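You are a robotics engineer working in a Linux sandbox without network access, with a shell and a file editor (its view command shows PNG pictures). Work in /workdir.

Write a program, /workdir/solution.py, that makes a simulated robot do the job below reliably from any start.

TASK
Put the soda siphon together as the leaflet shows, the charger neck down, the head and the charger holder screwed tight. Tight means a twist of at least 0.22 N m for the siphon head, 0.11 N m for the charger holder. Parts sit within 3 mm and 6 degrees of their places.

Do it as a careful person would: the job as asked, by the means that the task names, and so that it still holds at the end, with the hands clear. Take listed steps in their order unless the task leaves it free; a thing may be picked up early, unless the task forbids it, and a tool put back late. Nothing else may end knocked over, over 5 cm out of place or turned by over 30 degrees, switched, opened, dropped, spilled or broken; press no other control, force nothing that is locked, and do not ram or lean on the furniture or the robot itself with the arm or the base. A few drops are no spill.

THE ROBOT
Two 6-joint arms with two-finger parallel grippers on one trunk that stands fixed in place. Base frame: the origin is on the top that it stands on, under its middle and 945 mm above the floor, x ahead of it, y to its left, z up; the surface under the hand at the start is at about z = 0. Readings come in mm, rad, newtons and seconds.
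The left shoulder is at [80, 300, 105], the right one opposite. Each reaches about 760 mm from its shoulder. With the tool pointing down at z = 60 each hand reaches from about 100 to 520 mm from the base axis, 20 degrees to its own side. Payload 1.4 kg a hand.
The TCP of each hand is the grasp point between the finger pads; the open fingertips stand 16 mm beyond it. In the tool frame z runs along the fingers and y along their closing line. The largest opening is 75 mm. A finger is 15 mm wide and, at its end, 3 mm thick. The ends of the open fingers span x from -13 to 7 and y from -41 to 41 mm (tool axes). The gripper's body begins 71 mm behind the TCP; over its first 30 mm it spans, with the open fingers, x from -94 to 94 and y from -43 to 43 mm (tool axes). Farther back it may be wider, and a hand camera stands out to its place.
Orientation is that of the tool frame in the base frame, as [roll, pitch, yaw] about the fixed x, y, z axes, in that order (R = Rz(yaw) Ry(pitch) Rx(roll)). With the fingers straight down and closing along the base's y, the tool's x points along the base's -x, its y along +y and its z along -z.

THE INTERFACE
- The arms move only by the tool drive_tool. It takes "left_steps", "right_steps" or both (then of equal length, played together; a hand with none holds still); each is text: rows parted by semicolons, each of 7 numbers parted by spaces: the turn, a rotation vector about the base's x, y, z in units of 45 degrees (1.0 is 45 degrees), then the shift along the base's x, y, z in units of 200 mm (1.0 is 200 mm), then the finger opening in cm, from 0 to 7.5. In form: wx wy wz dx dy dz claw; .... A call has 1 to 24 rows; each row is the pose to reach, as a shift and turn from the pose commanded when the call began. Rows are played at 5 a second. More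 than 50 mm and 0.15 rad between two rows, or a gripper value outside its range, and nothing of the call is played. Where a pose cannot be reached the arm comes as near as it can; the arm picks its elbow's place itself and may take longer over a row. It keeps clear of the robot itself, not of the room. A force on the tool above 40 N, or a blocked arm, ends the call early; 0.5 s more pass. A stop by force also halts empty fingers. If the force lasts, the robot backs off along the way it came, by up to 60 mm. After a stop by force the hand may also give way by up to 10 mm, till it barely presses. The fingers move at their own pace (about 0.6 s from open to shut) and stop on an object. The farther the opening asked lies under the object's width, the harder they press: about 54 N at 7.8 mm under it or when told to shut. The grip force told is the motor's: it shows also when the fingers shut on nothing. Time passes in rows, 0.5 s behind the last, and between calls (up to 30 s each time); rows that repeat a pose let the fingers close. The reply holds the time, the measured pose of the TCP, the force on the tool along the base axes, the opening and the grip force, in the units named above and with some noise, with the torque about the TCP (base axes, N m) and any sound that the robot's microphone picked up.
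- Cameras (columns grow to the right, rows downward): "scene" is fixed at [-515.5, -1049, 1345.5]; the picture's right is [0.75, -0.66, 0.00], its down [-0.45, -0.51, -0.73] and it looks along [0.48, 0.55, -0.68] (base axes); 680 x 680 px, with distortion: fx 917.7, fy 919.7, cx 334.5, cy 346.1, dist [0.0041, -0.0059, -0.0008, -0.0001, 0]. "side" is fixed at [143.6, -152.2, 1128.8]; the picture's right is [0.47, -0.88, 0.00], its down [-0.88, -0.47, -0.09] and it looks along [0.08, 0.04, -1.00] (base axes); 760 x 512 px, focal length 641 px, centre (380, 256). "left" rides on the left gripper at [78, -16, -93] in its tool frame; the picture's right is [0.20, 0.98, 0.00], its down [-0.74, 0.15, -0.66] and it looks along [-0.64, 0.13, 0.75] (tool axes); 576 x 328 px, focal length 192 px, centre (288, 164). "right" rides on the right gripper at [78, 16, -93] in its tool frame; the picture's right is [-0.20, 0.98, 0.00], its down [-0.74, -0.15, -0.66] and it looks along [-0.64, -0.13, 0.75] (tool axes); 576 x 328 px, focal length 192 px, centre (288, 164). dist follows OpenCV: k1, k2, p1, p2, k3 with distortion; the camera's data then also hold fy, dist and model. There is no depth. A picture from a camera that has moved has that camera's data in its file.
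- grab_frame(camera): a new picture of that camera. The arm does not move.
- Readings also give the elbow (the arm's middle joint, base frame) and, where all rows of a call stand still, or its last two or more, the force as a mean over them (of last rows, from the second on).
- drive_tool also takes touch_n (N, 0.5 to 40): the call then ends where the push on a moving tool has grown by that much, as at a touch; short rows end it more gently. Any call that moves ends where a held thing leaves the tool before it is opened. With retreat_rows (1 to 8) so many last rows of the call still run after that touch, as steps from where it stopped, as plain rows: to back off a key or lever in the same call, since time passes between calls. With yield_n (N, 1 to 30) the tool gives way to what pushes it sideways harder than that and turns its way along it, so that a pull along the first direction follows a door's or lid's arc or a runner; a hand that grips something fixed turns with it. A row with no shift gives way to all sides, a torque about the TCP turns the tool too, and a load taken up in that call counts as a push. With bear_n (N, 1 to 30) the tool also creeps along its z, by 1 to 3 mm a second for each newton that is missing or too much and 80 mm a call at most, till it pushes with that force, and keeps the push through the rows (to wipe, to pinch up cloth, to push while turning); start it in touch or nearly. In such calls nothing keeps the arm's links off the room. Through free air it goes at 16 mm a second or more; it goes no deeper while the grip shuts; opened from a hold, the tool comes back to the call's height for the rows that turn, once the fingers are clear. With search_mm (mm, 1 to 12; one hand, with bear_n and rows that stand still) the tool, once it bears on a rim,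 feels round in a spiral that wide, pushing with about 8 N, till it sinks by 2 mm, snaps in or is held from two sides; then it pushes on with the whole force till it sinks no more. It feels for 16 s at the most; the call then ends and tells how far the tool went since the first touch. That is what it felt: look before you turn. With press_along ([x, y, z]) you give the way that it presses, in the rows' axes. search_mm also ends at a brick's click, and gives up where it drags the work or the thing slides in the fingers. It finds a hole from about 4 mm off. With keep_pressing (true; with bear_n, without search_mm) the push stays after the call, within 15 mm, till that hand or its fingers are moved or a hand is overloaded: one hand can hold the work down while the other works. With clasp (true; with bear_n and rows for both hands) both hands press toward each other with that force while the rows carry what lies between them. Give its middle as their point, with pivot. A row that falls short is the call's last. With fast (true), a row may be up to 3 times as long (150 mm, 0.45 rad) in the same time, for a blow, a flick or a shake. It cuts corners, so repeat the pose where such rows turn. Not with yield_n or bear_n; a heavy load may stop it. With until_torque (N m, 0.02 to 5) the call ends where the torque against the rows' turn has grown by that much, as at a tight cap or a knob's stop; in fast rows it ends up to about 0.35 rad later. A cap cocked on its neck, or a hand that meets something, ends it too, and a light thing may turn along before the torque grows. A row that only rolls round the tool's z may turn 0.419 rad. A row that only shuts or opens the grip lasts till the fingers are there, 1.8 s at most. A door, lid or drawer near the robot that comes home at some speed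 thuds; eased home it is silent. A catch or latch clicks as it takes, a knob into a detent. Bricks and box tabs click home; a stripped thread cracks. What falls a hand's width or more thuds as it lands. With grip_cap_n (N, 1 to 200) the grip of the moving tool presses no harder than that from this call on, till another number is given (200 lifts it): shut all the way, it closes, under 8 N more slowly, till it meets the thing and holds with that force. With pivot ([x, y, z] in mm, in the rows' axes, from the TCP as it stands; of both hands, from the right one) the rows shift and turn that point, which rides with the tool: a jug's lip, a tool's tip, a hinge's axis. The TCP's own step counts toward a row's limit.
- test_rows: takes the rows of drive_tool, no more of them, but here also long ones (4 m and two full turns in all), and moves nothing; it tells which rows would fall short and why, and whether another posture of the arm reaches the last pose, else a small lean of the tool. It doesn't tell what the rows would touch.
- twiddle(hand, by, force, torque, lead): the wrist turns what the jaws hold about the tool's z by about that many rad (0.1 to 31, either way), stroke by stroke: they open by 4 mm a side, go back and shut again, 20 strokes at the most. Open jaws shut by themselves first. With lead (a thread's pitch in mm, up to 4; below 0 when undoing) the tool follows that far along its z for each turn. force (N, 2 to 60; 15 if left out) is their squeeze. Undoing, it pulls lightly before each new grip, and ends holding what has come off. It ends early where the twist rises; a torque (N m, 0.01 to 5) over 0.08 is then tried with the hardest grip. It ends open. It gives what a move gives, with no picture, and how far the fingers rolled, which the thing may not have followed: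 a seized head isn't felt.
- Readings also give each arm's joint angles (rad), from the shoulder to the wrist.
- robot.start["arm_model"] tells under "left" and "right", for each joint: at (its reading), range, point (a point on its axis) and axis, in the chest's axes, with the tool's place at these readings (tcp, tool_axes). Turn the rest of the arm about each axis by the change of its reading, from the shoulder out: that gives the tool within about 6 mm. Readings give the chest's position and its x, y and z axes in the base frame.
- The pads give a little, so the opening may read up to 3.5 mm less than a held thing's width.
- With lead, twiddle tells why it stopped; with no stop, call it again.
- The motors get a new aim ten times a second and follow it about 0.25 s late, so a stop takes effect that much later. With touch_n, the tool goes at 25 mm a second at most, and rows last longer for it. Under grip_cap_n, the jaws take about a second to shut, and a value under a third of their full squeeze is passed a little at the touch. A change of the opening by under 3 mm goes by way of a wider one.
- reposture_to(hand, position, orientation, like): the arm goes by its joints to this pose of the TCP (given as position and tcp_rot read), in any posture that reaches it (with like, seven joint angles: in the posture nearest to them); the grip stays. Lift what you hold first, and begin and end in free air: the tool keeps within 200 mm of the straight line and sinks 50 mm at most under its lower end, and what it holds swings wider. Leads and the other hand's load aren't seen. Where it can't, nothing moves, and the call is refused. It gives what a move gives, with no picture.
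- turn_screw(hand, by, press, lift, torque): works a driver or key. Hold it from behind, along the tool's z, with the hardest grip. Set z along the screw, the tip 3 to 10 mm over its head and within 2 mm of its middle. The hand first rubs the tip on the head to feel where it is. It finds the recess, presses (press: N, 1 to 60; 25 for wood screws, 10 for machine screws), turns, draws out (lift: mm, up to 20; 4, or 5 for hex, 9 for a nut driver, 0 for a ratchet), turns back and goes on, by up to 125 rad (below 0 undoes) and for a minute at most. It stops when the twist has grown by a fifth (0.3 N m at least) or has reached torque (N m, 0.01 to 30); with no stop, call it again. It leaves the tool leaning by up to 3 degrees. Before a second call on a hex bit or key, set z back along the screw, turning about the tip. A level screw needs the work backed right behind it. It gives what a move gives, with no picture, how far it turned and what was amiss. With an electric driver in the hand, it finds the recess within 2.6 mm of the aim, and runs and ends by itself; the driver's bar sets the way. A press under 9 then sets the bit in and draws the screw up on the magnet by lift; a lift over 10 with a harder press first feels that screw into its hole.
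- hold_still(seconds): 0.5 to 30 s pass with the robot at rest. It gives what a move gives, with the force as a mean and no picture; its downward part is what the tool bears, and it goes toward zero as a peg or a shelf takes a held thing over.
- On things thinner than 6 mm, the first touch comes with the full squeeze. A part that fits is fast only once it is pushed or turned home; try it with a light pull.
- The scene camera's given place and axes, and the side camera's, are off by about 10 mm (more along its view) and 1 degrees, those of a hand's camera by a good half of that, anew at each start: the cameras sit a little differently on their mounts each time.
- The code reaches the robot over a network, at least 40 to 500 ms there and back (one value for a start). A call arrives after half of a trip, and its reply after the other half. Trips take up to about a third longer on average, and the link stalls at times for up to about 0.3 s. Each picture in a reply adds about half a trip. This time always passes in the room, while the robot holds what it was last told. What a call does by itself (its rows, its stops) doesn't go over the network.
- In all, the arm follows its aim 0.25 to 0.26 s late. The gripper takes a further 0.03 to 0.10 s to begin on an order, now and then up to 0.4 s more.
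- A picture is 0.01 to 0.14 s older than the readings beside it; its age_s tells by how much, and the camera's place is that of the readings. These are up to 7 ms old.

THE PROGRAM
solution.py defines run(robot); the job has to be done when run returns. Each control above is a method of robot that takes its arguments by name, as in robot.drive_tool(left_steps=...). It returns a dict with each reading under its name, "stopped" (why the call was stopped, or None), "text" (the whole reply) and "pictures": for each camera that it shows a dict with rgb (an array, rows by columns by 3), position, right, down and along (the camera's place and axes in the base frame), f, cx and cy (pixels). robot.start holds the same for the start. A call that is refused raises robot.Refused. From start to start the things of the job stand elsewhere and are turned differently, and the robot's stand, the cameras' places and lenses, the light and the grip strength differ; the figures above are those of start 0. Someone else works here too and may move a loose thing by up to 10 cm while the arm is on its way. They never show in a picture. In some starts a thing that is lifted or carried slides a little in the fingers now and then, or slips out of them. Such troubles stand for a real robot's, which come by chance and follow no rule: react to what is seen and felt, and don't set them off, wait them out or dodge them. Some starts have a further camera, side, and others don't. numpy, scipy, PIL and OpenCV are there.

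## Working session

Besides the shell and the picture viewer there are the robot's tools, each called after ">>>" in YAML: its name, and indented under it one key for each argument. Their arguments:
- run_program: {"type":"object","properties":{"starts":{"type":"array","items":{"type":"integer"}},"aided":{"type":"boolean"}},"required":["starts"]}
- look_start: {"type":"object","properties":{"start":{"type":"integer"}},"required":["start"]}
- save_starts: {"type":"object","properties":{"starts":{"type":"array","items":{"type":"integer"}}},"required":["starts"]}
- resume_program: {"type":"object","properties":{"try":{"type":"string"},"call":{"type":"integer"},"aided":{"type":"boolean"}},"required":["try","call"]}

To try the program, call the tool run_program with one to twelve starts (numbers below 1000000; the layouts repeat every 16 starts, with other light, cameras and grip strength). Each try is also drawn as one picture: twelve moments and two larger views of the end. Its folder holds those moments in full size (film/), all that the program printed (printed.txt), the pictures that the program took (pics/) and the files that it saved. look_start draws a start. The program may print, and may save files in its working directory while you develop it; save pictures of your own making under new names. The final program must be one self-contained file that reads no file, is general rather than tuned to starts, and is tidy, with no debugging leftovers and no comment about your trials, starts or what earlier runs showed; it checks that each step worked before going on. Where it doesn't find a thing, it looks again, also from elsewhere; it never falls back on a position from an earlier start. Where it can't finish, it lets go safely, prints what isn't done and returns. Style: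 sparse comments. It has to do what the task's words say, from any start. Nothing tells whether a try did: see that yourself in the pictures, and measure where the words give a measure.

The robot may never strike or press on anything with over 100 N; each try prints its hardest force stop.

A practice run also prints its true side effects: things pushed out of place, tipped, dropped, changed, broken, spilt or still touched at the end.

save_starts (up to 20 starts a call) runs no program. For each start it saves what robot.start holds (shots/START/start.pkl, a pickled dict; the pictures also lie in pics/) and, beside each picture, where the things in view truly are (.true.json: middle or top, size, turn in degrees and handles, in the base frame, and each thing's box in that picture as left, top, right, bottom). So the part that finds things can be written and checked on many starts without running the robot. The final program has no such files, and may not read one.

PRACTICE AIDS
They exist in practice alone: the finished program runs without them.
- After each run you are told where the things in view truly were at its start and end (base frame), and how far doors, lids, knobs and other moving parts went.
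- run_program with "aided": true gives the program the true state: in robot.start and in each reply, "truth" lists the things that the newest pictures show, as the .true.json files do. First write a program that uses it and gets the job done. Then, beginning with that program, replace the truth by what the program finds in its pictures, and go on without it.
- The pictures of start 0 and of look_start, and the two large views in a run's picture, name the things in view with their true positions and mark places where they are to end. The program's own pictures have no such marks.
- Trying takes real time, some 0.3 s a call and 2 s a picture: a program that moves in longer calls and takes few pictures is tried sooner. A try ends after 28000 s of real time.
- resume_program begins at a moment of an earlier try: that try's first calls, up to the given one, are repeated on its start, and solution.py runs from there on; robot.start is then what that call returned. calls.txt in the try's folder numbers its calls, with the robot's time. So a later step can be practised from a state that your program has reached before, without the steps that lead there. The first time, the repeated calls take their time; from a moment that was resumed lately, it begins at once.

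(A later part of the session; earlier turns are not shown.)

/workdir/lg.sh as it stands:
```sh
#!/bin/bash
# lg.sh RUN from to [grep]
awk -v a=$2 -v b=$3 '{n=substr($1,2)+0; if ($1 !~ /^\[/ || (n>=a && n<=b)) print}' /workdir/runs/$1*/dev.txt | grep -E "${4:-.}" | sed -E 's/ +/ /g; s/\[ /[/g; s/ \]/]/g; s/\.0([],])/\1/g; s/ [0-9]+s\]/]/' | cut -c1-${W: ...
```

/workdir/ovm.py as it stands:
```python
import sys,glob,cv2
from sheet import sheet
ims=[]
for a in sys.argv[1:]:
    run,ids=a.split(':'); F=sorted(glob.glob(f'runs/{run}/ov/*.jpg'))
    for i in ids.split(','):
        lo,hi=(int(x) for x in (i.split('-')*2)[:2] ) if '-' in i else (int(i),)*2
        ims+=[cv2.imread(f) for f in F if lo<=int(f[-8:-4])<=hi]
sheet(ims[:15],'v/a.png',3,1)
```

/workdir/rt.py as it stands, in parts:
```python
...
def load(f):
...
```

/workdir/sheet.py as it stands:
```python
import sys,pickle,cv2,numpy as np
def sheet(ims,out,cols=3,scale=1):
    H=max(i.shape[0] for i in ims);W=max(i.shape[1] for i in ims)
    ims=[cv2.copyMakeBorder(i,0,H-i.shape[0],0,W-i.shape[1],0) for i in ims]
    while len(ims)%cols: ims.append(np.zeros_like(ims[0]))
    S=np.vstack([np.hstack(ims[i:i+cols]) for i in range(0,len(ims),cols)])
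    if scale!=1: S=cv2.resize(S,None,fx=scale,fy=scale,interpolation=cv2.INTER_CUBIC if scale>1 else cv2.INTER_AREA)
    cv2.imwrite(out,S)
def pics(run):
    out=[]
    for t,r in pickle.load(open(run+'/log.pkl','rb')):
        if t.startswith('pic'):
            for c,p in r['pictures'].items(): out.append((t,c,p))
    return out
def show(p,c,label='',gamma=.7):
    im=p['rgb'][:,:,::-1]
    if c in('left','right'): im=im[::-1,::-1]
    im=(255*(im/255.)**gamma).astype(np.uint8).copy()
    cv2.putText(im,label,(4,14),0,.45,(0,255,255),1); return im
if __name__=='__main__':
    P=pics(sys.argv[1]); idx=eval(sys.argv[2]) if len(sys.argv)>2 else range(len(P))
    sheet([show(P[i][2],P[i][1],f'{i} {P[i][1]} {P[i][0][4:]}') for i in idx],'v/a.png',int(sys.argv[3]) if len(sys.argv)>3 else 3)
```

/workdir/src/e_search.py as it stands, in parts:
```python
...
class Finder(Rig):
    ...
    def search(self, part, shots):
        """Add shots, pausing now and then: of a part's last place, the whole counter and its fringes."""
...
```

```bash
cd /workdir; for r in 016_start193 016_start205 016_start206 016_start204; do echo == $r; grep -A14 -E ">> pick (left|right) bottle" runs/$r/dev.txt >/dev/null; n=$(grep -m1 -E ">> put_down (left|right) \[.*\] \[0. 0. 1.\]" runs/$r/dev.txt | sed -E 's/^\[([0-9]+).*/\1/'); ./lg.sh $r $((n-5)) $((n+10)) "drive|put_down"; done
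```

```text
== 016_start193
[40] drive r 2 d [0. 0. 0.] w0 {'grip_cap_n': 200} P [6.5 130.9 192.8] F [0.2 -0.5 0.6] Tz 0.0 0.02 g 33.6 50.7 
[42] drive r 5 d [-0.7 -1.1 38.8] w0 P [10.2 118.7 200.3] F [-0.5 -1.2 -7.4] Tz 0.02 -0.02 g 33.6 50.3 
[43] drive r 4 d [-2.3 7. 19.5] w4 P [11.4 128.3 215.1] F [0.5 2.8 -5.] Tz -0.09 0.03 g 33.6 50.1 
[44] >> put_down right [360. 100. 0.] [0. 0. 1.] t=131
[45] drive r 14 d [195.5 -28.3 82.7] w35 P [200. 101.7 296.8] F [-0.4 -0.4 -6.3] Tz -0.01 0.01 g 33.6 50.5 
[46] drive r 14 d [145.1 9.2 -67.9] w46 P [334.2 105.3 222.7] F [3. 2.8 -4.] Tz 0.05 0.01 g 33.6 50.2 
[48] drive r 3 d [8.3 0.9 -20.1] w2 P [342.4 105.8 195.2] F [0.7 1.4 -4.4] Tz -0.01 0.01 g 33.6 49.8 
[49] drive r 2 d [2.5 -1.1 5.9] w1 P [343.2 105.6 197.6] F [-1.5 -1.5 -7.4] Tz 0.01 0.03 g 33.6 49.7 
[50] drive r 1 d [2.7 -1.2 4.] w1 P [346.1 103.6 200.6] F [-2. -2.3 -8.6] Tz 0.01 -0.02 g 33.6 50.5 
[51] drive r 1 d [0.5 0.3 1.9] w0 P [346.8 103.7 202.] F [0.5 0.4 -6.3] Tz -0.04 0.02 g 33.6 50.3 
[53] drive r 2 d [0.7 1.7 -13.2] w1 P [347.2 105.5 192.4] F [2.9 3.7 -4.6] Tz 0.02 0.04 g 33.6 50.4 
[54] drive r 1 d [0.1 -0.2 -2.8] w0 P [348.9 104.4 191.4] F [-2.2 -2.3 -8.2] Tz -0.05 0.01 g 33.6 50.2 
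== 016_start205
[42] drive r 2 d [0. 0. 0.] w0 {'grip_cap_n': 200} P [148.9 166.6 184.5] F [-0.6 -2. 1.1] Tz -0.01 -0.01 g 33.7 59.5 
[44] drive r 5 d [-0.5 -0.5 39.3] w0 P [146.7 152.7 187.7] F [0.9 -1.3 -6.8] Tz 0.0 0.01 g 33.6 57.8 
[45] drive r 4 d [1.4 7.8 22.2] w4 P [148.4 167.8 220.6] F [0. -1.7 -1.7] Tz 0.05 -0.03 g 33.9 0.0 
[46] >> put_down right [360. 125. 0.] [0. 0. 1.] t=131
[47] drive r 22 d [224.8 -57.3 -2.6] w30 P [149.7 174.5 242.1] F [-0.6 0.5 -0.2] Tz -0.04 -0.02 g 0.0 41.1 STOP stopped in row 1 (right hand): the held thing left the tool; the commanded pos
[48] drive r 1 d [0. 0. 0.] w0 P [149.7 174.5 242.1] F [0.5 0. 0.2] Tz 0.03 -0.02 g 0.0 40.8 
[49] drive r 2 d [0. 0. 0.] w0 P [149.9 174.4 242.1] F [0.1 0.2 -0.2] Tz 0.03 -0.02 g 62.7 0.0 
[50] drive r 3 d [-4.4 -29.8 40.3] w0 P [147.4 147.3 278.6] F [0.7 0.1 -1.3] Tz -0.01 -0.03 g 62.7 0.1 
[51] drive r 17 d [132.8 -481.1 18.] w83 P [277.7 -336.2 299.4] F [0.8 0.7 -1.7] Tz 0.04 0.0 g 74.7 0.0 
[52] drive l 13 d [41.1 -27.4 -65.5] w81 P [332.9 305.1 244.6] F [2.1 -0.7 3.1] Tz -0.03 0.03 g 75.1 0.1 
[54] drive l 19 d [-53.3 -182. -5.3] w127 P [277.9 125. 238.4] F [0.2 1. -0.9] Tz 0.03 0.02 g 75.1 0.1 
[56] drive l 8 d [-207. -146.3 13.5] w46 P [72.6 -22.8 251.2] F [-0.1 2.5 -2.] Tz -0.05 0.01 g 75.1 0.0 
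== 016_start206
[35] drive l 2 d [0. 0. 0.] w0 {'grip_cap_n': 200} P [426.9 199.5 194.5] F [0.2 1.2 0.5] Tz -0.01 0.03 g 34.4 59.9 
[37] drive l 5 d [0.5 -0.3 41.5] w0 P [410.6 203.9 196.9] F [-1.7 1. -7.9] Tz -0.01 0.0 g 34.6 60.1 
[38] drive l 5 d [10.8 -2.7 26.8] w6 P [421.2 201.1 212.6] F [-0.5 -0.1 -8.6] Tz -0.01 -0.01 g 34.6 59.8 
[39] >> put_down left [335. 0. 0.] [0. 0. 1.] t=104
[40] drive l 19 d [-92.4 -213.8 13.1] w30 P [335.1 -6. 227.7] F [1.4 -2.5 -5.8] Tz -0.01 -0.01 g 34.4 60.0 
[42] drive l 3 d [2. -0.9 -22.6] w1 P [334.7 -5.6 206.] F [1.9 -1.1 -5.6] Tz 0.03 -0.01 g 34.4 60.2 
[43] drive l 1 d [0.9 0.3 0.1] w0 P [335.2 -5.3 205.8] F [-0.1 0.6 -7.8] Tz 0.0 0.03 g 34.4 60.2 
[44] drive l 1 d [0.6 0.2 0.7] w0 P [336. -5.3 206.3] F [-0.9 0.8 -7.1] Tz 0.0 0.02 g 34.4 60.0 
[46] drive l 2 d [1.4 -1. -15.2] w1 P [338.2 -6.9 199.4] F [0.8 -0.6 -3.7] Tz 0.03 0.0 g 34.4 60.3 
[47] drive l 1 d [-0.9 0.5 -5.5] w1 P [338.7 -7.2 199.1] F [0.6 0. -4.9] Tz -0.01 0.02 g 34.4 59.9 
[48] drive l 2 d [-1.2 1.3 -5.7] w1 P [338.9 -7.3 198.7] F [-1.5 1.7 -4.] Tz -0.04 -0.02 g 34.3 60.3 
[49] drive l 1 d [-1.2 1.2 -5.1] w1 P [338.5 -7.4 198.6] F [-0.4 0.5 -2.5] Tz 0.02 0.01 g 34.3 59.8 
== 016_start204
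[1] drive l 4 d [0. -0. 99.] w26 P [394.6 298.3 216.] F [1.3 0.8 0.7] Tz -0.03 0.01 g 74.9 0.1 
[2] drive r 4 d [0. 0. 93.6] w27 P [396. -296.1 214.7] F [2.1 -0.2 1.] Tz -0.01 0.02 g 75.0 0.0 
[3] drive l 13 d [-77. 12.1 20.3] w84 P [321.6 311.1 235.5] F [0.1 0.6 -0.6] Tz -0.01 0.02 g 74.9 0.1 
[4] drive r 13 d [-77.3 -14.4 20.7] w84 P [320.3 -311.4 236.5] F [1. 0.5 0.7] Tz 0.02 0.01 g 75.0 0.1 
[6] drive l 19 d [-50.8 -175.9 -2.1] w128 P [268.1 137. 232.2] F [-0.7 0.7 -1.4] Tz 0.03 0.0 g 74.9 0.1 
[8] drive l 8 d [-194.3 -146.3 20.4] w46 P [75.4 -11.8 253.5] F [1.1 -1.4 1.4] Tz 0.0 0.01 g 74.9 0.1 
[10] drive l 24 d [110.7 37.6 -12.7] w152 P [185. 26.3 243.1] F [1.2 1.6 -1.9] Tz 0.0 0.02 g 74.9 0.1 
```

```bash
cd /workdir; ./lg.sh 016_start206 290 342 "see|find|FOUND"; ./lg.sh 016_start205 816 846 "see|find|FOUND";  ./lg.sh 016_start205 846 913 "see|find|FOUND"; ./lg.sh 016_start199 520 565 "see|find|FOUND"; grep -l . /dev/null; python3 - <<'E'
import glob,cv2
for r in ('016_start206','016_start205'):
    print([f[-8:-4] for f in sorted(glob.glob(f'/workdir/runs/{r}/ov/*.jpg')) if (r[-1]=='6' and 290<int(f[-8:-4])<342) or (r[-1]=='5' and 816<int(f[-8:-4])<846)])
E
```

```text
[296] see l bottle True q0.73 n257 sh [-1.3 -0.9 -0.5] rot [-0.3 0.1 0.] est [339.7 -1.5 90.2] [0.1 0.1] true [344, -2, 90] 0
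[296] see l head False q0.26 n97 sh [9. -2.2 11.6] rot [1.3 -2.3 -0.] est [339.8 -1.2 209.9] [0.1 0.1] true [471, -630, 22] 97
[296] see l head False q0.26 n95 sh [9.2 -2.3 11.6] rot [1.7 -2.4 0.] est [339.8 -1.2 209.9] [0.1 0.1] true [471, -630, 22] 97
[299] see r bottle True q0.71 n259 sh [-0.7 0.2 -0.6] rot [0.6 -0. -0.] est [339.6 -1.5 90.2] [0.1 0.1] true [344, -2, 90] 0
[299] see r head False q0.34 n93 sh [9.2 -3.3 -2.] rot [0.6 -2.3 0.] est [339.8 -1.2 209.9] [0.1 0.1] true [471, -630, 22] 97
[299] see r head False q0.32 n91 sh [8.5 3.8 0.3] rot [0.4 1. 0.] est [339.8 -1.2 209.9] [0.1 0.1] true [471, -630, 22] 97
[302] see l bottle True q0.75 n262 sh [-1.3 -1.4 0.1] rot [-0.3 0. 0.] est [339.6 -1.5 90.2] [0.1 0.1] true [344, -2, 90] 0
[302] see l head False q0.35 n92 sh [6.4 7.7 5.6] rot [1. 0.3 -0.] est [339.8 -1.3 209.9] [0.1 0.1] true [471, -630, 22] 97
[302] see l head False q0.39 n85 sh [9.5 7.9 3.9] rot [1.4 0.2 0.] est [339.8 -1.3 209.9] [0.1 0.1] true [471, -630, 22] 97
[308] << find (head)
[313] << find (head)
[339] see l head True q0.63 n50 sh [0.9 -5.1 -0.3] rot [-0.1 4.4 0.4] est [47.9 -221.4 23.3] [-57.2 -0.6]
[339] see r head True q0.55 n41 sh [1.5 5.5 -7.3] rot [0. 0.7 -0.5] est [47.3 -217.4 22.1] [-57.2 -0.2]
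[339] << find ()
[339] FOUND siphon head [47.3 -217.4 22.1] [-1. -0. -0.] true [471, -630, 22] 97 scatter 333 bottle 363
[341] see l bottle True q0.73 n242 sh [-1.4 -1. -0.5] rot [-0.3 0.1 0.] est [339.4 -1.5 90.2] [0.1 0.1] true [344, -2, 90] 0
[341] see l riser True q0.79 n21 sh [0.9 -1.2 -2.2] rot [2.5 -0.4 0.] est [340.4 0.8 112.1] [-0.4 -1.5] true [345, -2, 114] 0
[816] << find (head)
[816] TROUBLE locate the siphon head is nowhere to be seen
[818] see l bottle True q0.64 n224 sh [2.4 0.1 -1.] rot [-0.7 -1.2 0.] est [354.2 128.6 90.2] [0.2 -0.1] true [364, 123, 90] 0
[818] see l head False q0.42 n73 sh [6.2 4.1 -17.2] rot [-1.5 2.6 0.] est [354.7 128.4 209.9] [0.3 -0.1] true [-38, -343, 22] 97
[818] see l head False q0.42 n74 sh [6.5 4.1 -17.2] rot [-1.5 2.8 0.] est [354.7 128.4 209.9] [0.3 -0.1] true [-38, -343, 22] 97
[821] see r bottle True q0.75 n257 sh [-0.2 -1.3 -1.1] rot [-0.2 0.2 0.] est [354.2 128.6 90.2] [0.2 -0.1] true [364, 123, 90] 0
[821] see r head False q0.37 n110 sh [4.9 -14.2 4.] rot [-1.2 -0.4 0.] est [354.7 128.5 209.9] [0.2 -0.1] true [-38, -343, 22] 97
[821] see r head False q0.36 n110 sh [4.8 -14.4 4.1] rot [-1.4 -0.2 0.] est [354.7 128.5 209.9] [0.2 -0.1] true [-38, -343, 22] 97
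[824] see l bottle True q0.67 n223 sh [1.7 1.6 -1.] rot [0.2 -0.3 -0.] est [354.2 128.6 90.2] [0.2 -0.1] true [364, 123, 90] 0
[824] see l head False q0.43 n89 sh [0.9 -4.5 7.2] rot [0.1 -0.9 -0.] est [354.7 128.4 209.9] [0.2 -0.1] true [-38, -343, 22] 97
[824] see l head False q0.50 n73 sh [16.4 -4. 2.8] rot [1.3 -0.5 -0.] est [354.7 128.4 209.9] [0.2 -0.1] true [-38, -343, 22] 97
[830] << find (head)
[835] << find (head)
[839] see r head False q0.74 n12 sh [-2.7 8.4 16.3] rot [-7.4 -0.5 -3.] est [626.6 180.1 22.6] [6.9 -56.4]
[839] see l head True q0.53 n88 sh [-12.7 2.5 11.4] rot [-4.3 -0. -4.] est [615.1 182.5 26.] [3.1 -57.1]
[839] see l head True q0.49 n88 sh [-2.7 -0.1 2.7] rot [1. 0. 0.6] est [613.9 182.1 26.4] [3.4 -57.1]
[839] << find ()
[839] FOUND siphon head [613.9 182.1 26.4] [0.1 -1. -0.1] true [-38, -343, 22] 97 scatter 350 bottle 265
[841] see l bottle True q0.62 n229 sh [1. -1.5 -2.1] rot [-0.8 -0.7 0.] est [354.3 128.5 90.1] [0.2 -0.1] true [364, 123, 90] 0
[841] see l riser True q0.66 n30 sh [-1.1 0.5 -1.2] rot [-1.2 -1.8 0.] est [356. 127.2 112.8] [-1. 0.7] true [365, 122, 114] 0
[844] see l head False q0.32 n121 sh [10.9 0.6 7.4] rot [1.3 0.1 -0.2] est [613.8 182.4 26.4] [3.4 -57.1] true [-38, -343, 22] 97
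[844] see l head False q0.31 n125 sh [11.9 7.6 3.1] rot [1.2 0.2 -1.5] est [613.8 182.4 26.4] [3.4 -57.1] true [-38, -343, 22] 97
[845] see l head False q0.33 n128 sh [9.6 11.8 8.7] rot [1.9 0.2 -1.1] est [613.8 182.4 26.4] [3.4 -57.1] true [-38, -343, 22] 97
[845] see l head False q0.33 n128 sh [9.5 11.8 8.9] rot [2.3 0.2 -1.] est [613.8 182.4 26.4] [3.4 -57.1] true [-38, -343, 22] 97
[851] << find (head)
[877] << find (head)
[883] << find (head)
[889] << find (head)
[895] << find (head)
[900] << find (head)
[906] << find (head)
[913] see l head True q0.64 n53 sh [0.8 4.9 4.2] rot [1.2 -3.1 -3.] est [-35.6 -357. 23.5] [51.9 23.9]
[913] see l head True q0.49 n50 sh [-0.2 -0.7 4.6] rot [-0.6 0.9 -1.8] est [-35.3 -357.9 23.7] [52.4 22.6]
[913] << find ()
[913] FOUND siphon head [-35.3 -357.9 23.7] [0.9 0.4 -0.1] true [-38, -343, 22] 97 scatter 533 bottle 623
[529] << find (charger)
[534] << find (charger)
[560] << find (charger)
[565] see l charger True q0.84 n30 sh [2.2 6.9 4.] rot [-4.3 0.5 -0.4] est [-33.9 71. 8.9] [-9.7 -56.5]
[565] see l charger True q0.79 n37 sh [11. -5.5 1.8] rot [0. -0. 0.3] est [-29. 68.5 9.1] [-9.8 -56.4]
[565] << find ()
[565] FOUND charger [-29. 68.5 9.1] [-0.2 -1. 0.] true [-23, 68, 9] 90 scatter 417 bottle 421
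['0296', '0299', '0302', '0305', '0307', '0310', '0312', '0315', '0317', '0319', '0321', '0323', '0325', '0328', '0330', '0332', '0334', '0336', '0338', '0341']
['0818', '0821', '0824', '0827', '0829', '0832', '0834', '0837', '0838', '0841', '0844', '0845']
```

```bash
cd /workdir; python3 ovm.py 016_start206:315-338 016_start205:832-845
```

```text
(no output)
```

View /workdir/v/a.png

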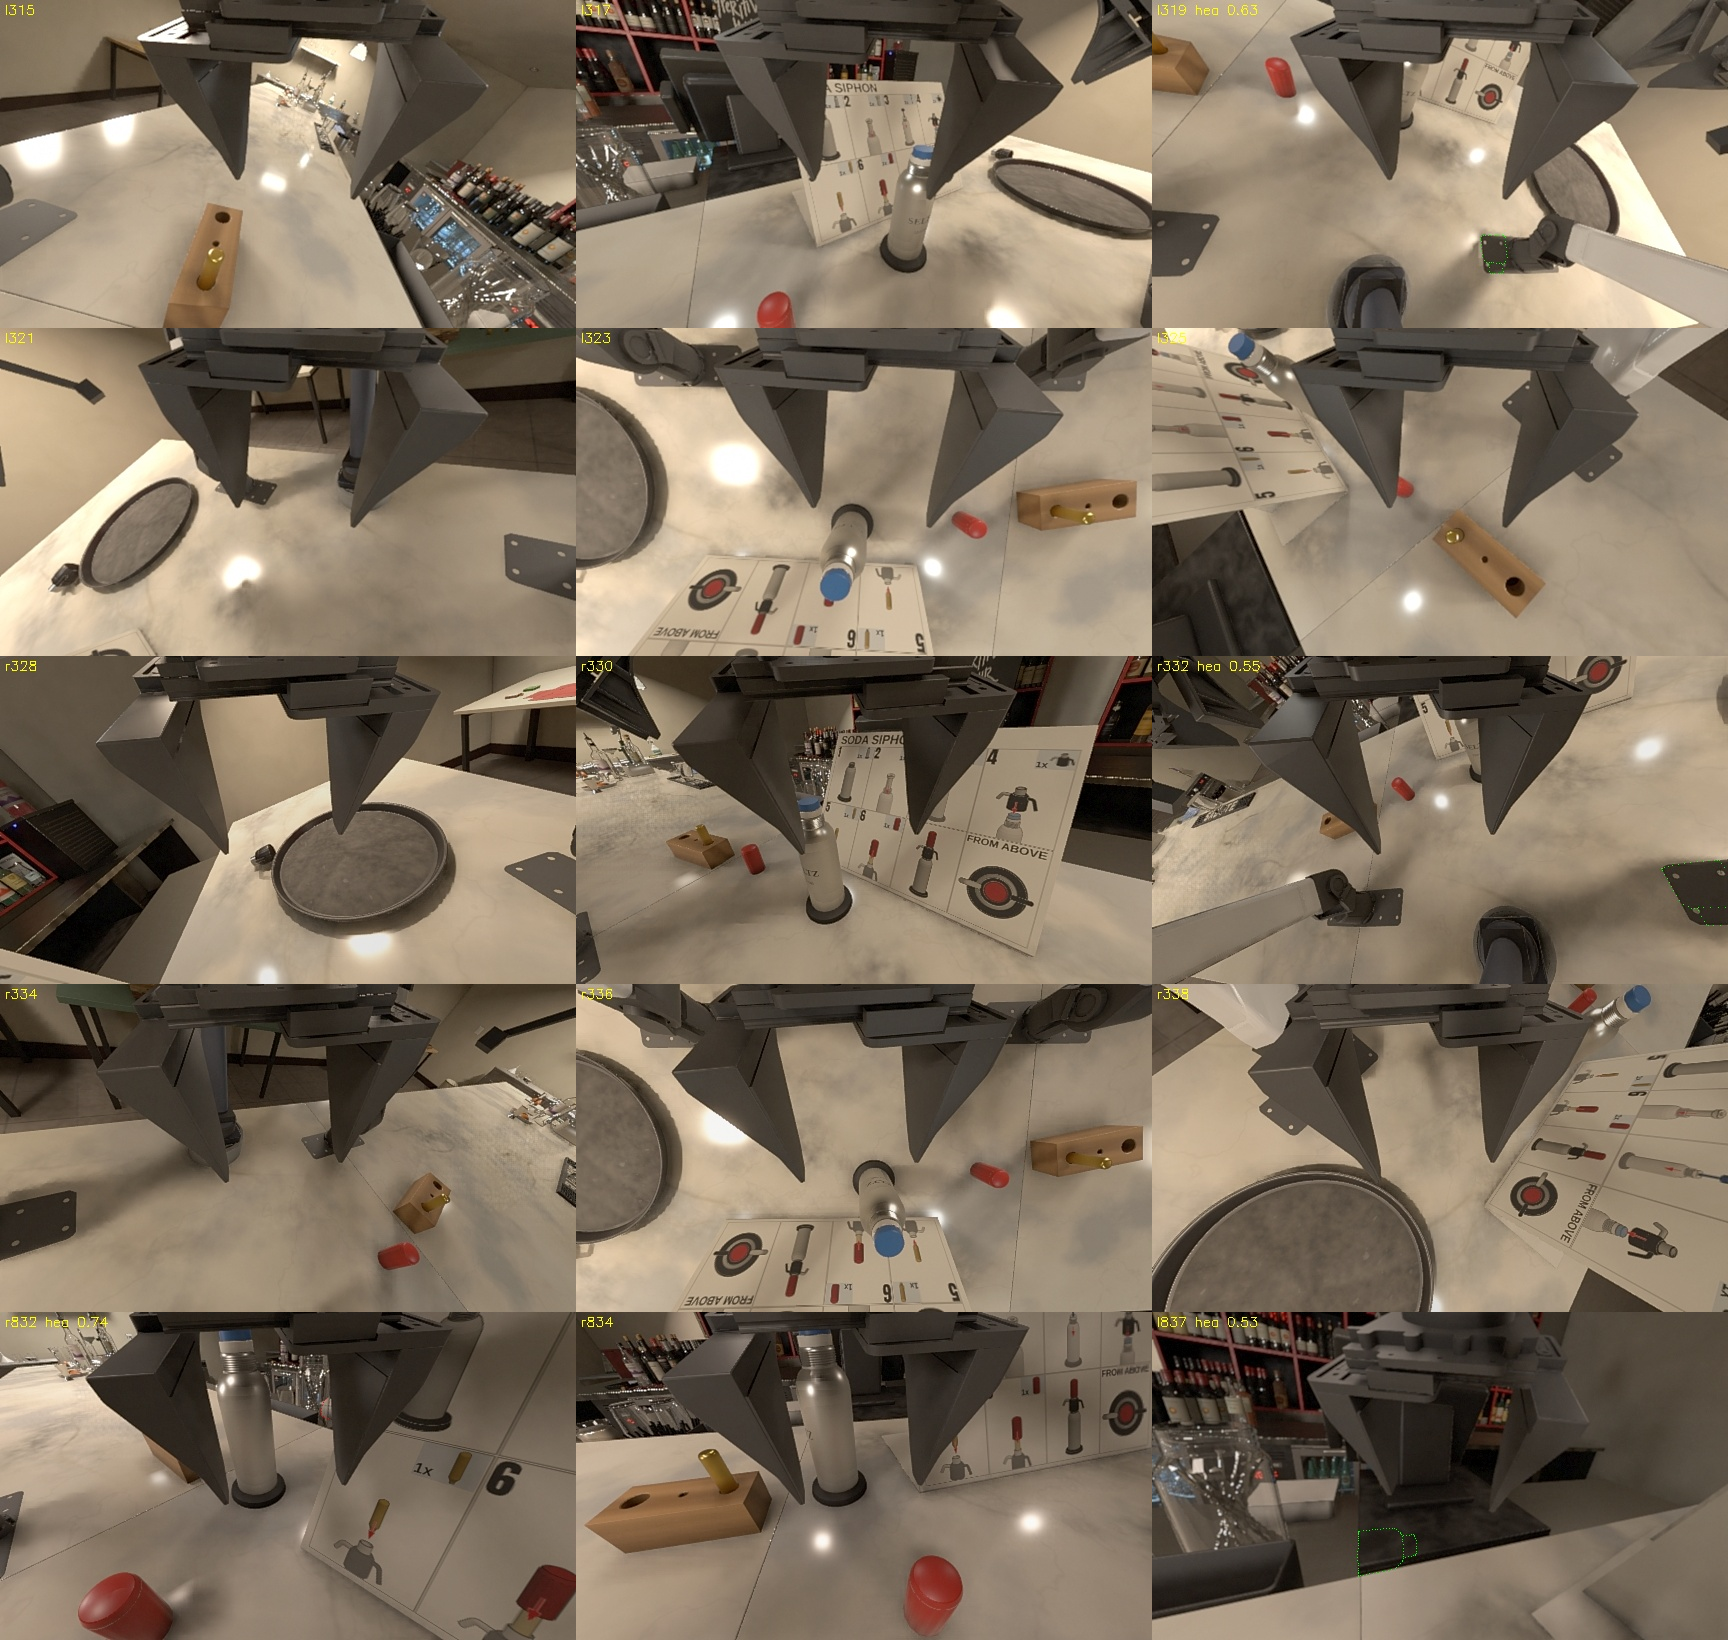

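```bash
cd /workdir; python3 - <<'E'
import glob,re,collections
S=collections.defaultdict(list)
for f in sorted(glob.glob('runs/01[3-6]_*/dev.txt')):
    cur=None
    for l in open(f):
        m=re.search(r'>> seated (\w+) ([\d.]+)( \w+)? t=',l)
        if m: cur=[m[1],m[2],bool(m[3]),0,None]
        if cur and re.search(r'see \w bottle',l): cur[3]+=1
        if cur and (m:=re.search(r'see \w (\w+) .*true \[(.*)\] (\d+)',l)) and m[1]!='bottle': cur[4]=m[2].split(',')[2]+'/'+m[3]
        if cur and '<< seated' in l:
            S[cur[0],cur[1]].append((cur[3]-cur[2],'True' in l,cur[4],f[5:17])); cur=None
for k,v in S.items(): print(k,len(v),[x for x in v if x[0]!=1 or not x[1]])
E
python3 - <<'E'
import json,glob,numpy as np
for N in range(16):
    T={}
    for f in glob.glob(f'/workdir/shots/{N}/pics/000_*.true.json'):
        for t in json.load(open(f))['things']: T[t['name']]=t
    print(N,{k.split()[-1]:[int(x) for x in v['centre'][:2]] for k,v in T.items()})
E
```

```text
('sleeve', '130.30') 31 [(2, True, ' 160.0/0', '015_start183'), (3, False, ' 30.0/0', '016_start206'), (2, True, ' 160.0/0', '016_start206'), (2, True, ' 13.0/84', '016_start207'), (3, False, ' 13.0/84', '016_start207'), (3, False, ' 13.0/84', '016_start207'), (3, False, ' 13.0/84', '016_start207'), (3, False, ' 13.0/84', '016_start207')]
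('tube', '29') 42 [(3, False, ' 9.0/86', '016_start193'), (3, False, ' 9.0/86', '016_start204'), (3, False, ' 9.0/86', '016_start205')]
('head', '177') 9 [(2, True, ' 209.0/0', '015_start177'), (2, True, ' 209.0/0', '015_start178'), (2, True, ' 209.0/0', '015_start179'), (4, False, ' 209.0/0', '015_start180'), (2, True, ' 209.0/0', '015_start181'), (2, True, ' 209.0/0', '015_start182'), (2, True, ' 209.0/0', '015_start184'), (2, True, ' 209.0/0', '015_start185')]
('head', '171') 8 []
('charger', '217') 8 []
('holder', '229.50') 8 [(3, False, ' 262.0/0', '015_start182')]
('holder', '225') 7 []
('head', '178') 9 [(2, True, ' 209.0/0', '016_start193'), (3, False, ' 22.0/97', '016_start199'), (3, False, ' 22.0/97', '016_start202'), (2, True, ' 209.0/0', '016_start204'), (3, False, ' 22.0/97', '016_start205'), (3, False, ' 22.0/97', '016_start205'), (3, False, ' 22.0/97', '016_start205'), (3, False, ' 22.0/97', '016_start206')]
('head', '172') 3 []
('charger', '217.50') 6 [(2, True, ' 251.0/24', '016_start204'), (3, False, ' 251.0/24', '016_start204'), (2, True, ' 251.0/24', '016_start204'), (2, True, ' 251.0/24', '016_start204')]
('holder', '230.80') 3 [(3, False, ' 17.0/90', '016_start193'), (2, True, ' 262.0/0', '016_start193'), (2, True, ' 262.0/0', '016_start204')]
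('holder', '226.30') 2 []
0 {'bottle': [287, -187], 'sleeve': [199, 26], 'tube': [249, 29], 'charger': [226, -15], 'head': [394, 27], 'holder': [141, -56], 'leaflet': [558, -302], 'block': [249, 29], 'caddy': [725, 315], 'straw': [710, 500]}
1 {'bottle': [6, 130], 'sleeve': [309, -39], 'tube': [203, 228], 'charger': [226, 184], 'head': [133, 32], 'holder': [271, -132], 'leaflet': [444, -222], 'block': [203, 228], 'caddy': [625, 415], 'tray': [170, -650], 'jar': [763, 393], 'straw': [610, 600]}
2 {'bottle': [238, -36], 'sleeve': [291, 232], 'tube': [209, 149], 'charger': [221, 101], 'head': [376, -100], 'holder': [299, -319], 'leaflet': [550, -340], 'block': [209, 149], 'caddy': [725, 315]}
3 {'bottle': [293, -20], 'sleeve': [106, -37], 'tube': [259, 168], 'charger': [276, 121], 'head': [256, -189], 'holder': [256, -316], 'leaflet': [479, -330], 'block': [259, 168], 'caddy': [675, 315], 'jar': [813, 293]}
4 {'bottle': [244, -1], 'sleeve': [313, 121], 'tube': [422, 216], 'charger': [424, 168], 'head': [361, -64], 'holder': [270, -137], 'block': [420, 218], 'leaflet': [530, -171], 'tray': [270, -650], 'caddy': [725, 415], 'straw': [706, 575]}
5 {'bottle': [164, -60], 'sleeve': [92, 107], 'tube': [327, 188], 'charger': [353, 146], 'head': [65, -164], 'holder': [215, -265], 'leaflet': [446, -255], 'block': [327, 188], 'caddy': [690, 530], 'straw': [674, 476], 'jar': [813, 293]}
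6 {'bottle': [302, -42], 'sleeve': [180, -35], 'tube': [171, 149], 'charger': [179, 100], 'head': [127, -171], 'holder': [266, -225], 'leaflet': [479, -286], 'block': [171, 149], 'caddy': [675, 365], 'tray': [220, -700], 'jar': [813, 343]}
7 {'bottle': [359, -106], 'sleeve': [308, 19], 'tube': [399, 188], 'charger': [419, 142], 'head': [378, -259], 'holder': [309, -218], 'block': [399, 188], 'leaflet': [553, -214], 'caddy': [725, 365], 'tray': [270, -700]}
8 {'bottle': [284, -38], 'sleeve': [236, 350], 'tube': [223, 223], 'charger': [255, 181], 'head': [255, -250], 'holder': [349, -160], 'leaflet': [543, -256], 'block': [224, 220], 'tray': [270, -700]}
9 {'bottle': [317, 21], 'sleeve': [143, 109], 'tube': [339, 183], 'charger': [314, 140], 'head': [132, -58], 'holder': [349, -144], 'block': [339, 183], 'leaflet': [541, -218], 'tray': [270, -650], 'caddy': [725, 415]}
10 {'bottle': [261, 61], 'sleeve': [235, 206], 'tube': [140, 171], 'charger': [127, 123], 'head': [190, -81], 'holder': [171, -256], 'leaflet': [440, -178], 'block': [140, 171], 'caddy': [625, 365], 'straw': [618, 549], 'jar': [763, 343]}
11 {'bottle': [279, 202], 'sleeve': [336, 440], 'tube': [442, 248], 'charger': [460, 201], 'head': [164, -176], 'holder': [280, 112], 'block': [443, 248], 'leaflet': [553, -101], 'tray': [270, -550]}
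12 {'bottle': [329, 188], 'sleeve': [197, 359], 'tube': [355, 365], 'charger': [353, 315], 'head': [148, -113], 'holder': [199, 103], 'block': [355, 365], 'leaflet': [531, -137], 'tray': [270, -550], 'caddy': [725, 515]}
13 {'bottle': [139, 177], 'sleeve': [279, 100], 'tube': [316, 295], 'charger': [318, 243], 'head': [234, -90], 'holder': [194, 47], 'block': [314, 293], 'leaflet': [460, -186], 'caddy': [675, 415], 'tray': [220, -650], 'straw': [682, 576], 'jar': [813, 393]}
14 {'bottle': [433, 202], 'sleeve': [228, 205], 'tube': [289, 384], 'charger': [298, 335], 'head': [219, -81], 'holder': [330, 206], 'block': [289, 384], 'leaflet': [515, -86], 'tray': [270, -550], 'caddy': [725, 515]}
15 {'bottle': [222, 10], 'sleeve': [460, 42], 'tube': [246, 167], 'charger': [248, 117], 'head': [183, -190], 'holder': [309, -3], 'leaflet': [517, -338], 'block': [246, 167], 'caddy': [725, 315]}
```

```bash
cd /workdir; for r in 016_start193 016_start204 016_start199 015_start180 015_start182; do echo == $r; awk '/>> seated (head 17[78]|holder 2(29|30)).*(left|right)/{p=1} p&&/see|SEAT|seated/{print} /<< seated/{p=0}' runs/$r/dev.txt | sed -E 's/ +/ /g; s/\[ /[/g; s/ \]/]/g; s/\.0([],])/\1/g; s/ [0-9]+s\]/]/' | cut -c1-170; done
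```

```text
== 016_start193
[452] >> seated head 178 right t=850
[453] see l bottle False q0.35 n35 sh [-3.8 0.1 -7.6] rot [0.4 -0.6 0.] est [260. -50.1 90.] [0. -0.1] true [251, -45, 90] 0
[453] see l bottle True q0.64 n36 sh [-0.5 0.6 -8.8] rot [0.8 -0.1 -0.] est [259.8 -50. 89.7] [-0.2 -0.1] true [251, -45, 90] 0
[453] see l head True q0.65 n134 sh [0.6 -1.7 4.4] rot [0.4 -0.4 0.] est [260.2 -50.7 213.9] [-0.4 -0.4] true [254, -44, 209] 0
[454] see r bottle True q0.63 n151 sh [0.8 -0.9 -1.4] rot [0.3 -0.6 0.] est [259.6 -50.5 89.3] [-0.2 -0.] true [251, -45, 90] 0
[454] see r head False q0.59 n102 sh [2.9 1.2 -5.8] rot [-0.7 -1.5 -0.] est [259.7 -51.1 213.8] [-0.3 -0.4] true [254, -44, 209] 0
[454] see r head True q0.57 n102 sh [0.2 2. -5.9] rot [-1. -0.2 -0.] est [257.9 -49.5 209.2] [-1.1 0.1] true [254, -44, 209] 0
[454] SEAT siphon head dz 1.3 top off [-1.2 -0.5] lean [-0.4 -0.1]
[454] << seated True
[706] >> seated holder 230.80 left t=1320
[707] see r bottle True q0.48 n53 sh [-1.4 -1.7 8.3] rot [-0.6 0.4 0.] est [258.2 -47.9 86.7] [-0.1 -0.4] true [248, -44, 90] 0
[707] see r holder True q0.72 n110 sh [-0. 0.5 -6.2] rot [-0.9 -0.9 -0.] est [258. -48.9 253.9] [-1. 0.4] true [248, -44, 262] 0
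[708] see l bottle True q0.68 n70 sh [-0.5 0.1 -0.] rot [0.1 -0.3 -0.] est [258.2 -48.1 86.8] [-0.1 -0.4] true [248, -44, 90] 0
[708] see l holder False q0.83 n72 sh [1.9 -1.7 5.9] rot [0. -0.4 0.] est [258. -48.8 253.9] [-1. 0.4] true [248, -44, 262] 0
[708] see l holder True q0.82 n70 sh [1.5 -1.5 6.1] rot [-0. -0.7 0.] est [270.1 -56.4 256.2] [-1.4 0.2] true [248, -44, 262] 0
[711] see r bottle True q0.67 n110 sh [-0.1 -1. 0.3] rot [0.6 -0.8 -0.] est [258.2 -47.9 86.8] [-0.1 -0.4] true [248, -44, 90] 0
[711] see r holder True q0.68 n92 sh [-2.7 -3.7 1.1] rot [-2.2 -1.7 -0.] est [257.6 -50.2 261.] [-1.6 1.7] true [248, -44, 262] 0
[711] SEAT charger holder dz 0.9 top off [-1.2 0.2] lean [-1.5 2.1]
[711] << seated True
== 016_start204
[447] >> seated head 178 right t=692
[448] see l bottle False q0.44 n37 sh [-0.2 -8.7 8.2] rot [-1. 0.4 0.] est [338.3 189.7 92.3] [-0.2 -0.2] true [329, 188, 90] 0
[448] see l bottle False q0.31 n89 sh [-7.7 2.2 -7.] rot [-1.8 -0.5 -0.] est [338.3 189.7 92.3] [-0.2 -0.2] true [329, 188, 90] 0
[448] see l head True q0.66 n138 sh [-9. 2.8 -7.1] rot [0.3 -1.4 -0.] est [335.9 190.2 207.7] [-1.2 -0.7] true [331, 190, 209] 0
[449] see r bottle True q0.81 n116 sh [0.2 0.5 -1.7] rot [0.6 -0.2 0.] est [338.8 189.4 92.3] [-0.2 -0.2] true [329, 188, 90] 0
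[449] see r head True q0.72 n98 sh [3.6 1.3 1.4] rot [-0.3 0.5 -0.] est [337.7 189.8 209.3] [-1. -0.7] true [331, 190, 209] 0
[449] SEAT siphon head dz -2.8 top off [-0.2 0.3] lean [-0.8 -0.5]
[449] << seated True
[821] >> seated holder 230.80 right t=1251
[822] see l bottle False q0.41 n60 sh [-2.9 -4.2 6.6] rot [0.2 0.5 -0.] est [330.4 187.3 91.4] [-0.3 -0.3] true [331, 187, 90] 0
[822] see l bottle False q0.44 n72 sh [-6.6 -5.6 -7.4] rot [0.5 1.6 0.] est [330.4 187.3 91.4] [-0.3 -0.3] true [331, 187, 90] 0
[822] see l holder True q0.77 n98 sh [1. 0. -1.8] rot [0.1 1.1 0.] est [329.6 186.3 263.4] [0.4 -0.3] true [331, 187, 262] 0
[823] see r bottle True q0.75 n105 sh [-0.6 -1. 1.1] rot [0.1 -0.2 -0.] est [330.4 187.3 91.4] [-0.3 -0.3] true [331, 187, 90] 0
[823] see r holder True q0.66 n74 sh [0.1 -1.5 2.9] rot [-0. -0.7 -0.] est [330.4 186. 265.8] [-0.2 -0.1] true [331, 187, 262] 0
[823] SEAT charger holder dz 1.1 top off [1. -0.1] lean [0.1 0.3]
[823] << seated True
== 016_start199
[427] >> seated head 178 left t=892
[428] see r bottle True q0.80 n24 sh [0.1 -1.9 0.5] rot [-0.4 -0.3 0.] est [356.8 -101.3 90.] [0.2 0.2] true [359, -106, 90] 0
[428] see r head True q0.60 n144 sh [-0.5 -0.4 -0.8] rot [0.8 -1. -0.] est [357.4 -100.7 208.8] [-0.5 -0.4] true [358, -103, 209] 0
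[429] see l bottle True q0.77 n162 sh [-0.2 -0. -0.2] rot [0. -0.1 0.] est [356.8 -101.2 90.] [0.2 0.2] true [359, -106, 90] 0
[429] see l head True q0.76 n86 sh [0.9 -1. -0.6] rot [-0.3 1.1 -0.] est [357. -101. 208.6] [0.2 0.] true [358, -103, 209] 0
[429] SEAT siphon head dz -1.1 top off [-0.2 -0.3] lean [-0. -0.2]
[429] << seated True
== 015_start180
[199] >> seated head 177 right t=351
[200] see l bottle False q0.00 n0 sh [-1.9 1.5 -4.1] rot [0. -0. -0.] est [238.7 -2.1 90.5] [0.2 0.] true [244, 0, 90] 0
[200] see l bottle False q0.00 n0 sh [-1.4 0.7 -5.2] rot [0. -0. -0.] est [238.7 -2.1 90.5] [0.2 0.] true [244, 0, 90] 0
[200] see l head True q0.70 n134 sh [-0.4 1. -2.5] rot [1.2 0.6 -0.] est [239. -1.5 208.1] [0.6 -0.8] true [243, 3, 209] 0
[201] see r bottle True q0.77 n154 sh [0.2 -0. 0.3] rot [0.6 -0.3 -0.] est [238.7 -2.2 90.5] [0.2 0.] true [244, 0, 90] 0
[201] see r head True q0.60 n89 sh [10. 1.4 -0.1] rot [-1.2 0.5 0.] est [241.3 -4.6 208.7] [0.3 -0.1] true [243, 3, 209] 0
[204] see r bottle True q0.77 n182 sh [0.7 -1.4 -1.2] rot [0.3 0.7 -0.] est [238.2 -1.2 90.5] [0.3 -0.] true [244, 0, 90] 0
[204] see r head True q0.61 n118 sh [-1.4 4.5 -0.6] rot [0.3 1.4 0.] est [240.9 -4.8 208.7] [0.9 -0.1] true [243, 3, 209] 0
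[207] see l bottle True q0.83 n177 sh [-1.6 -1.1 0.8] rot [-0.3 0.4 0.] est [238.2 -1.2 90.5] [0.3 0.] true [244, 0, 90] 0
[207] see l head True q0.71 n118 sh [-0.8 -0.7 -0.6] rot [-1.2 -0.8 0.] est [240.8 -4.9 208.7] [0.7 0.2] true [243, 3, 209] 0
[207] << seated False
[435] >> seated holder 229.50 left t=740
[436] see r bottle True q0.66 n54 sh [-0.8 -2. 1.3] rot [0. -0.7 0.] est [240.8 -4. 88.8] [-0.3 -0.] true [244, -3, 90] 0
[436] see r holder True q0.78 n108 sh [0.2 -0.3 3.1] rot [2.7 -1.8 0.] est [240.9 -3.3 263.4] [-1.5 -1.8] true [244, -3, 262] 0
[437] see l bottle True q0.65 n90 sh [0.7 -0.6 -0.4] rot [-1.3 -1. -0.] est [240.8 -4. 88.7] [-0.3 0.] true [244, -3, 90] 0
[437] see l holder True q0.73 n70 sh [-0.3 -0.9 -1.] rot [-1.7 2.5 0.] est [240.3 -4. 263.] [0.1 0.3] true [244, -3, 262] 0
[437] SEAT charger holder dz 2.2 top off [0.8 0.4] lean [0.4 0.3]
[437] << seated True
== 015_start182
[214] >> seated head 177 right t=340
[215] see l bottle False q0.00 n0 sh [3. -0.9 7.] rot [0.9 -1. -1.3] est [294. -42.2 89.7] [-0.2 0.2] true [302, -42, 90] 0
[215] see l bottle False q0.00 n0 sh [3.4 -1.4 6.4] rot [0.9 -1.1 -1.4] est [294. -42.2 89.7] [-0.2 0.2] true [302, -42, 90] 0
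[215] see l head True q0.54 n169 sh [-0.8 0.6 -0.5] rot [-2.1 -1.3 -0.] est [293.8 -42.3 207.7] [-1.1 1.9] true [300, -39, 209] 0
[216] see r bottle True q0.76 n116 sh [-0.4 1.2 -1.] rot [0. -0.2 0.] est [294. -42.2 89.7] [-0.2 0.2] true [302, -42, 90] 0
[216] see r head True q0.59 n98 sh [-1.3 2.4 0.7] rot [2.2 0.3 0.] est [292.7 -41.3 208.3] [-0.8 1.2] true [300, -39, 209] 0
[216] SEAT siphon head dz -0.4 top off [-1.4 1.3] lean [-0.6 1.]
[216] << seated True
[444] >> seated holder 229.50 left t=854
[445] see r bottle True q0.58 n51 sh [-2.2 -0.9 0.2] rot [-0.3 -0.5 0.] est [296.2 -46.1 88.4] [-0.1 0.1] true [302, -43, 90] 0
[445] see r holder True q0.60 n108 sh [-1.2 -1. 4.3] rot [1.8 -0.1 0.] est [296. -45.5 264.] [0.2 -1.3] true [302, -43, 262] 0
[446] see l bottle True q0.58 n124 sh [-0.6 0.2 1.] rot [0.2 0.6 -0.] est [296. -46. 88.4] [-0.1 0.1] true [302, -43, 90] 0
[446] see l holder True q0.79 n64 sh [-0.7 0.5 -0.8] rot [-1.6 -1.2 -0.] est [296.1 -45.5 263.5] [0.5 -0.8] true [302, -43, 262] 0
[449] see r bottle True q0.62 n238 sh [2.6 0.5 0.2] rot [-0.3 0.5 -0.] est [296.2 -46.3 88.4] [-0.1 0.2] true [302, -43, 90] 0
[449] see r holder True q0.75 n72 sh [-2.2 -1.2 -1.5] rot [0.1 -0.9 -0.] est [296.3 -45.4 263.3] [0.2 -0.8] true [302, -43, 262] 0
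[452] see l bottle True q0.64 n243 sh [-7. 0.4 1.9] rot [0. 0.7 -0.] est [296.1 -46. 88.4] [-0.1 0.1] true [302, -43, 90] 0
[452] see l holder True q0.80 n70 sh [-0.2 -1.1 -1.2] rot [-0.4 -0.3 -0.] est [296. -45.5 263.2] [0.1 -0.8] true [302, -43, 262] 0
[452] << seated False
```

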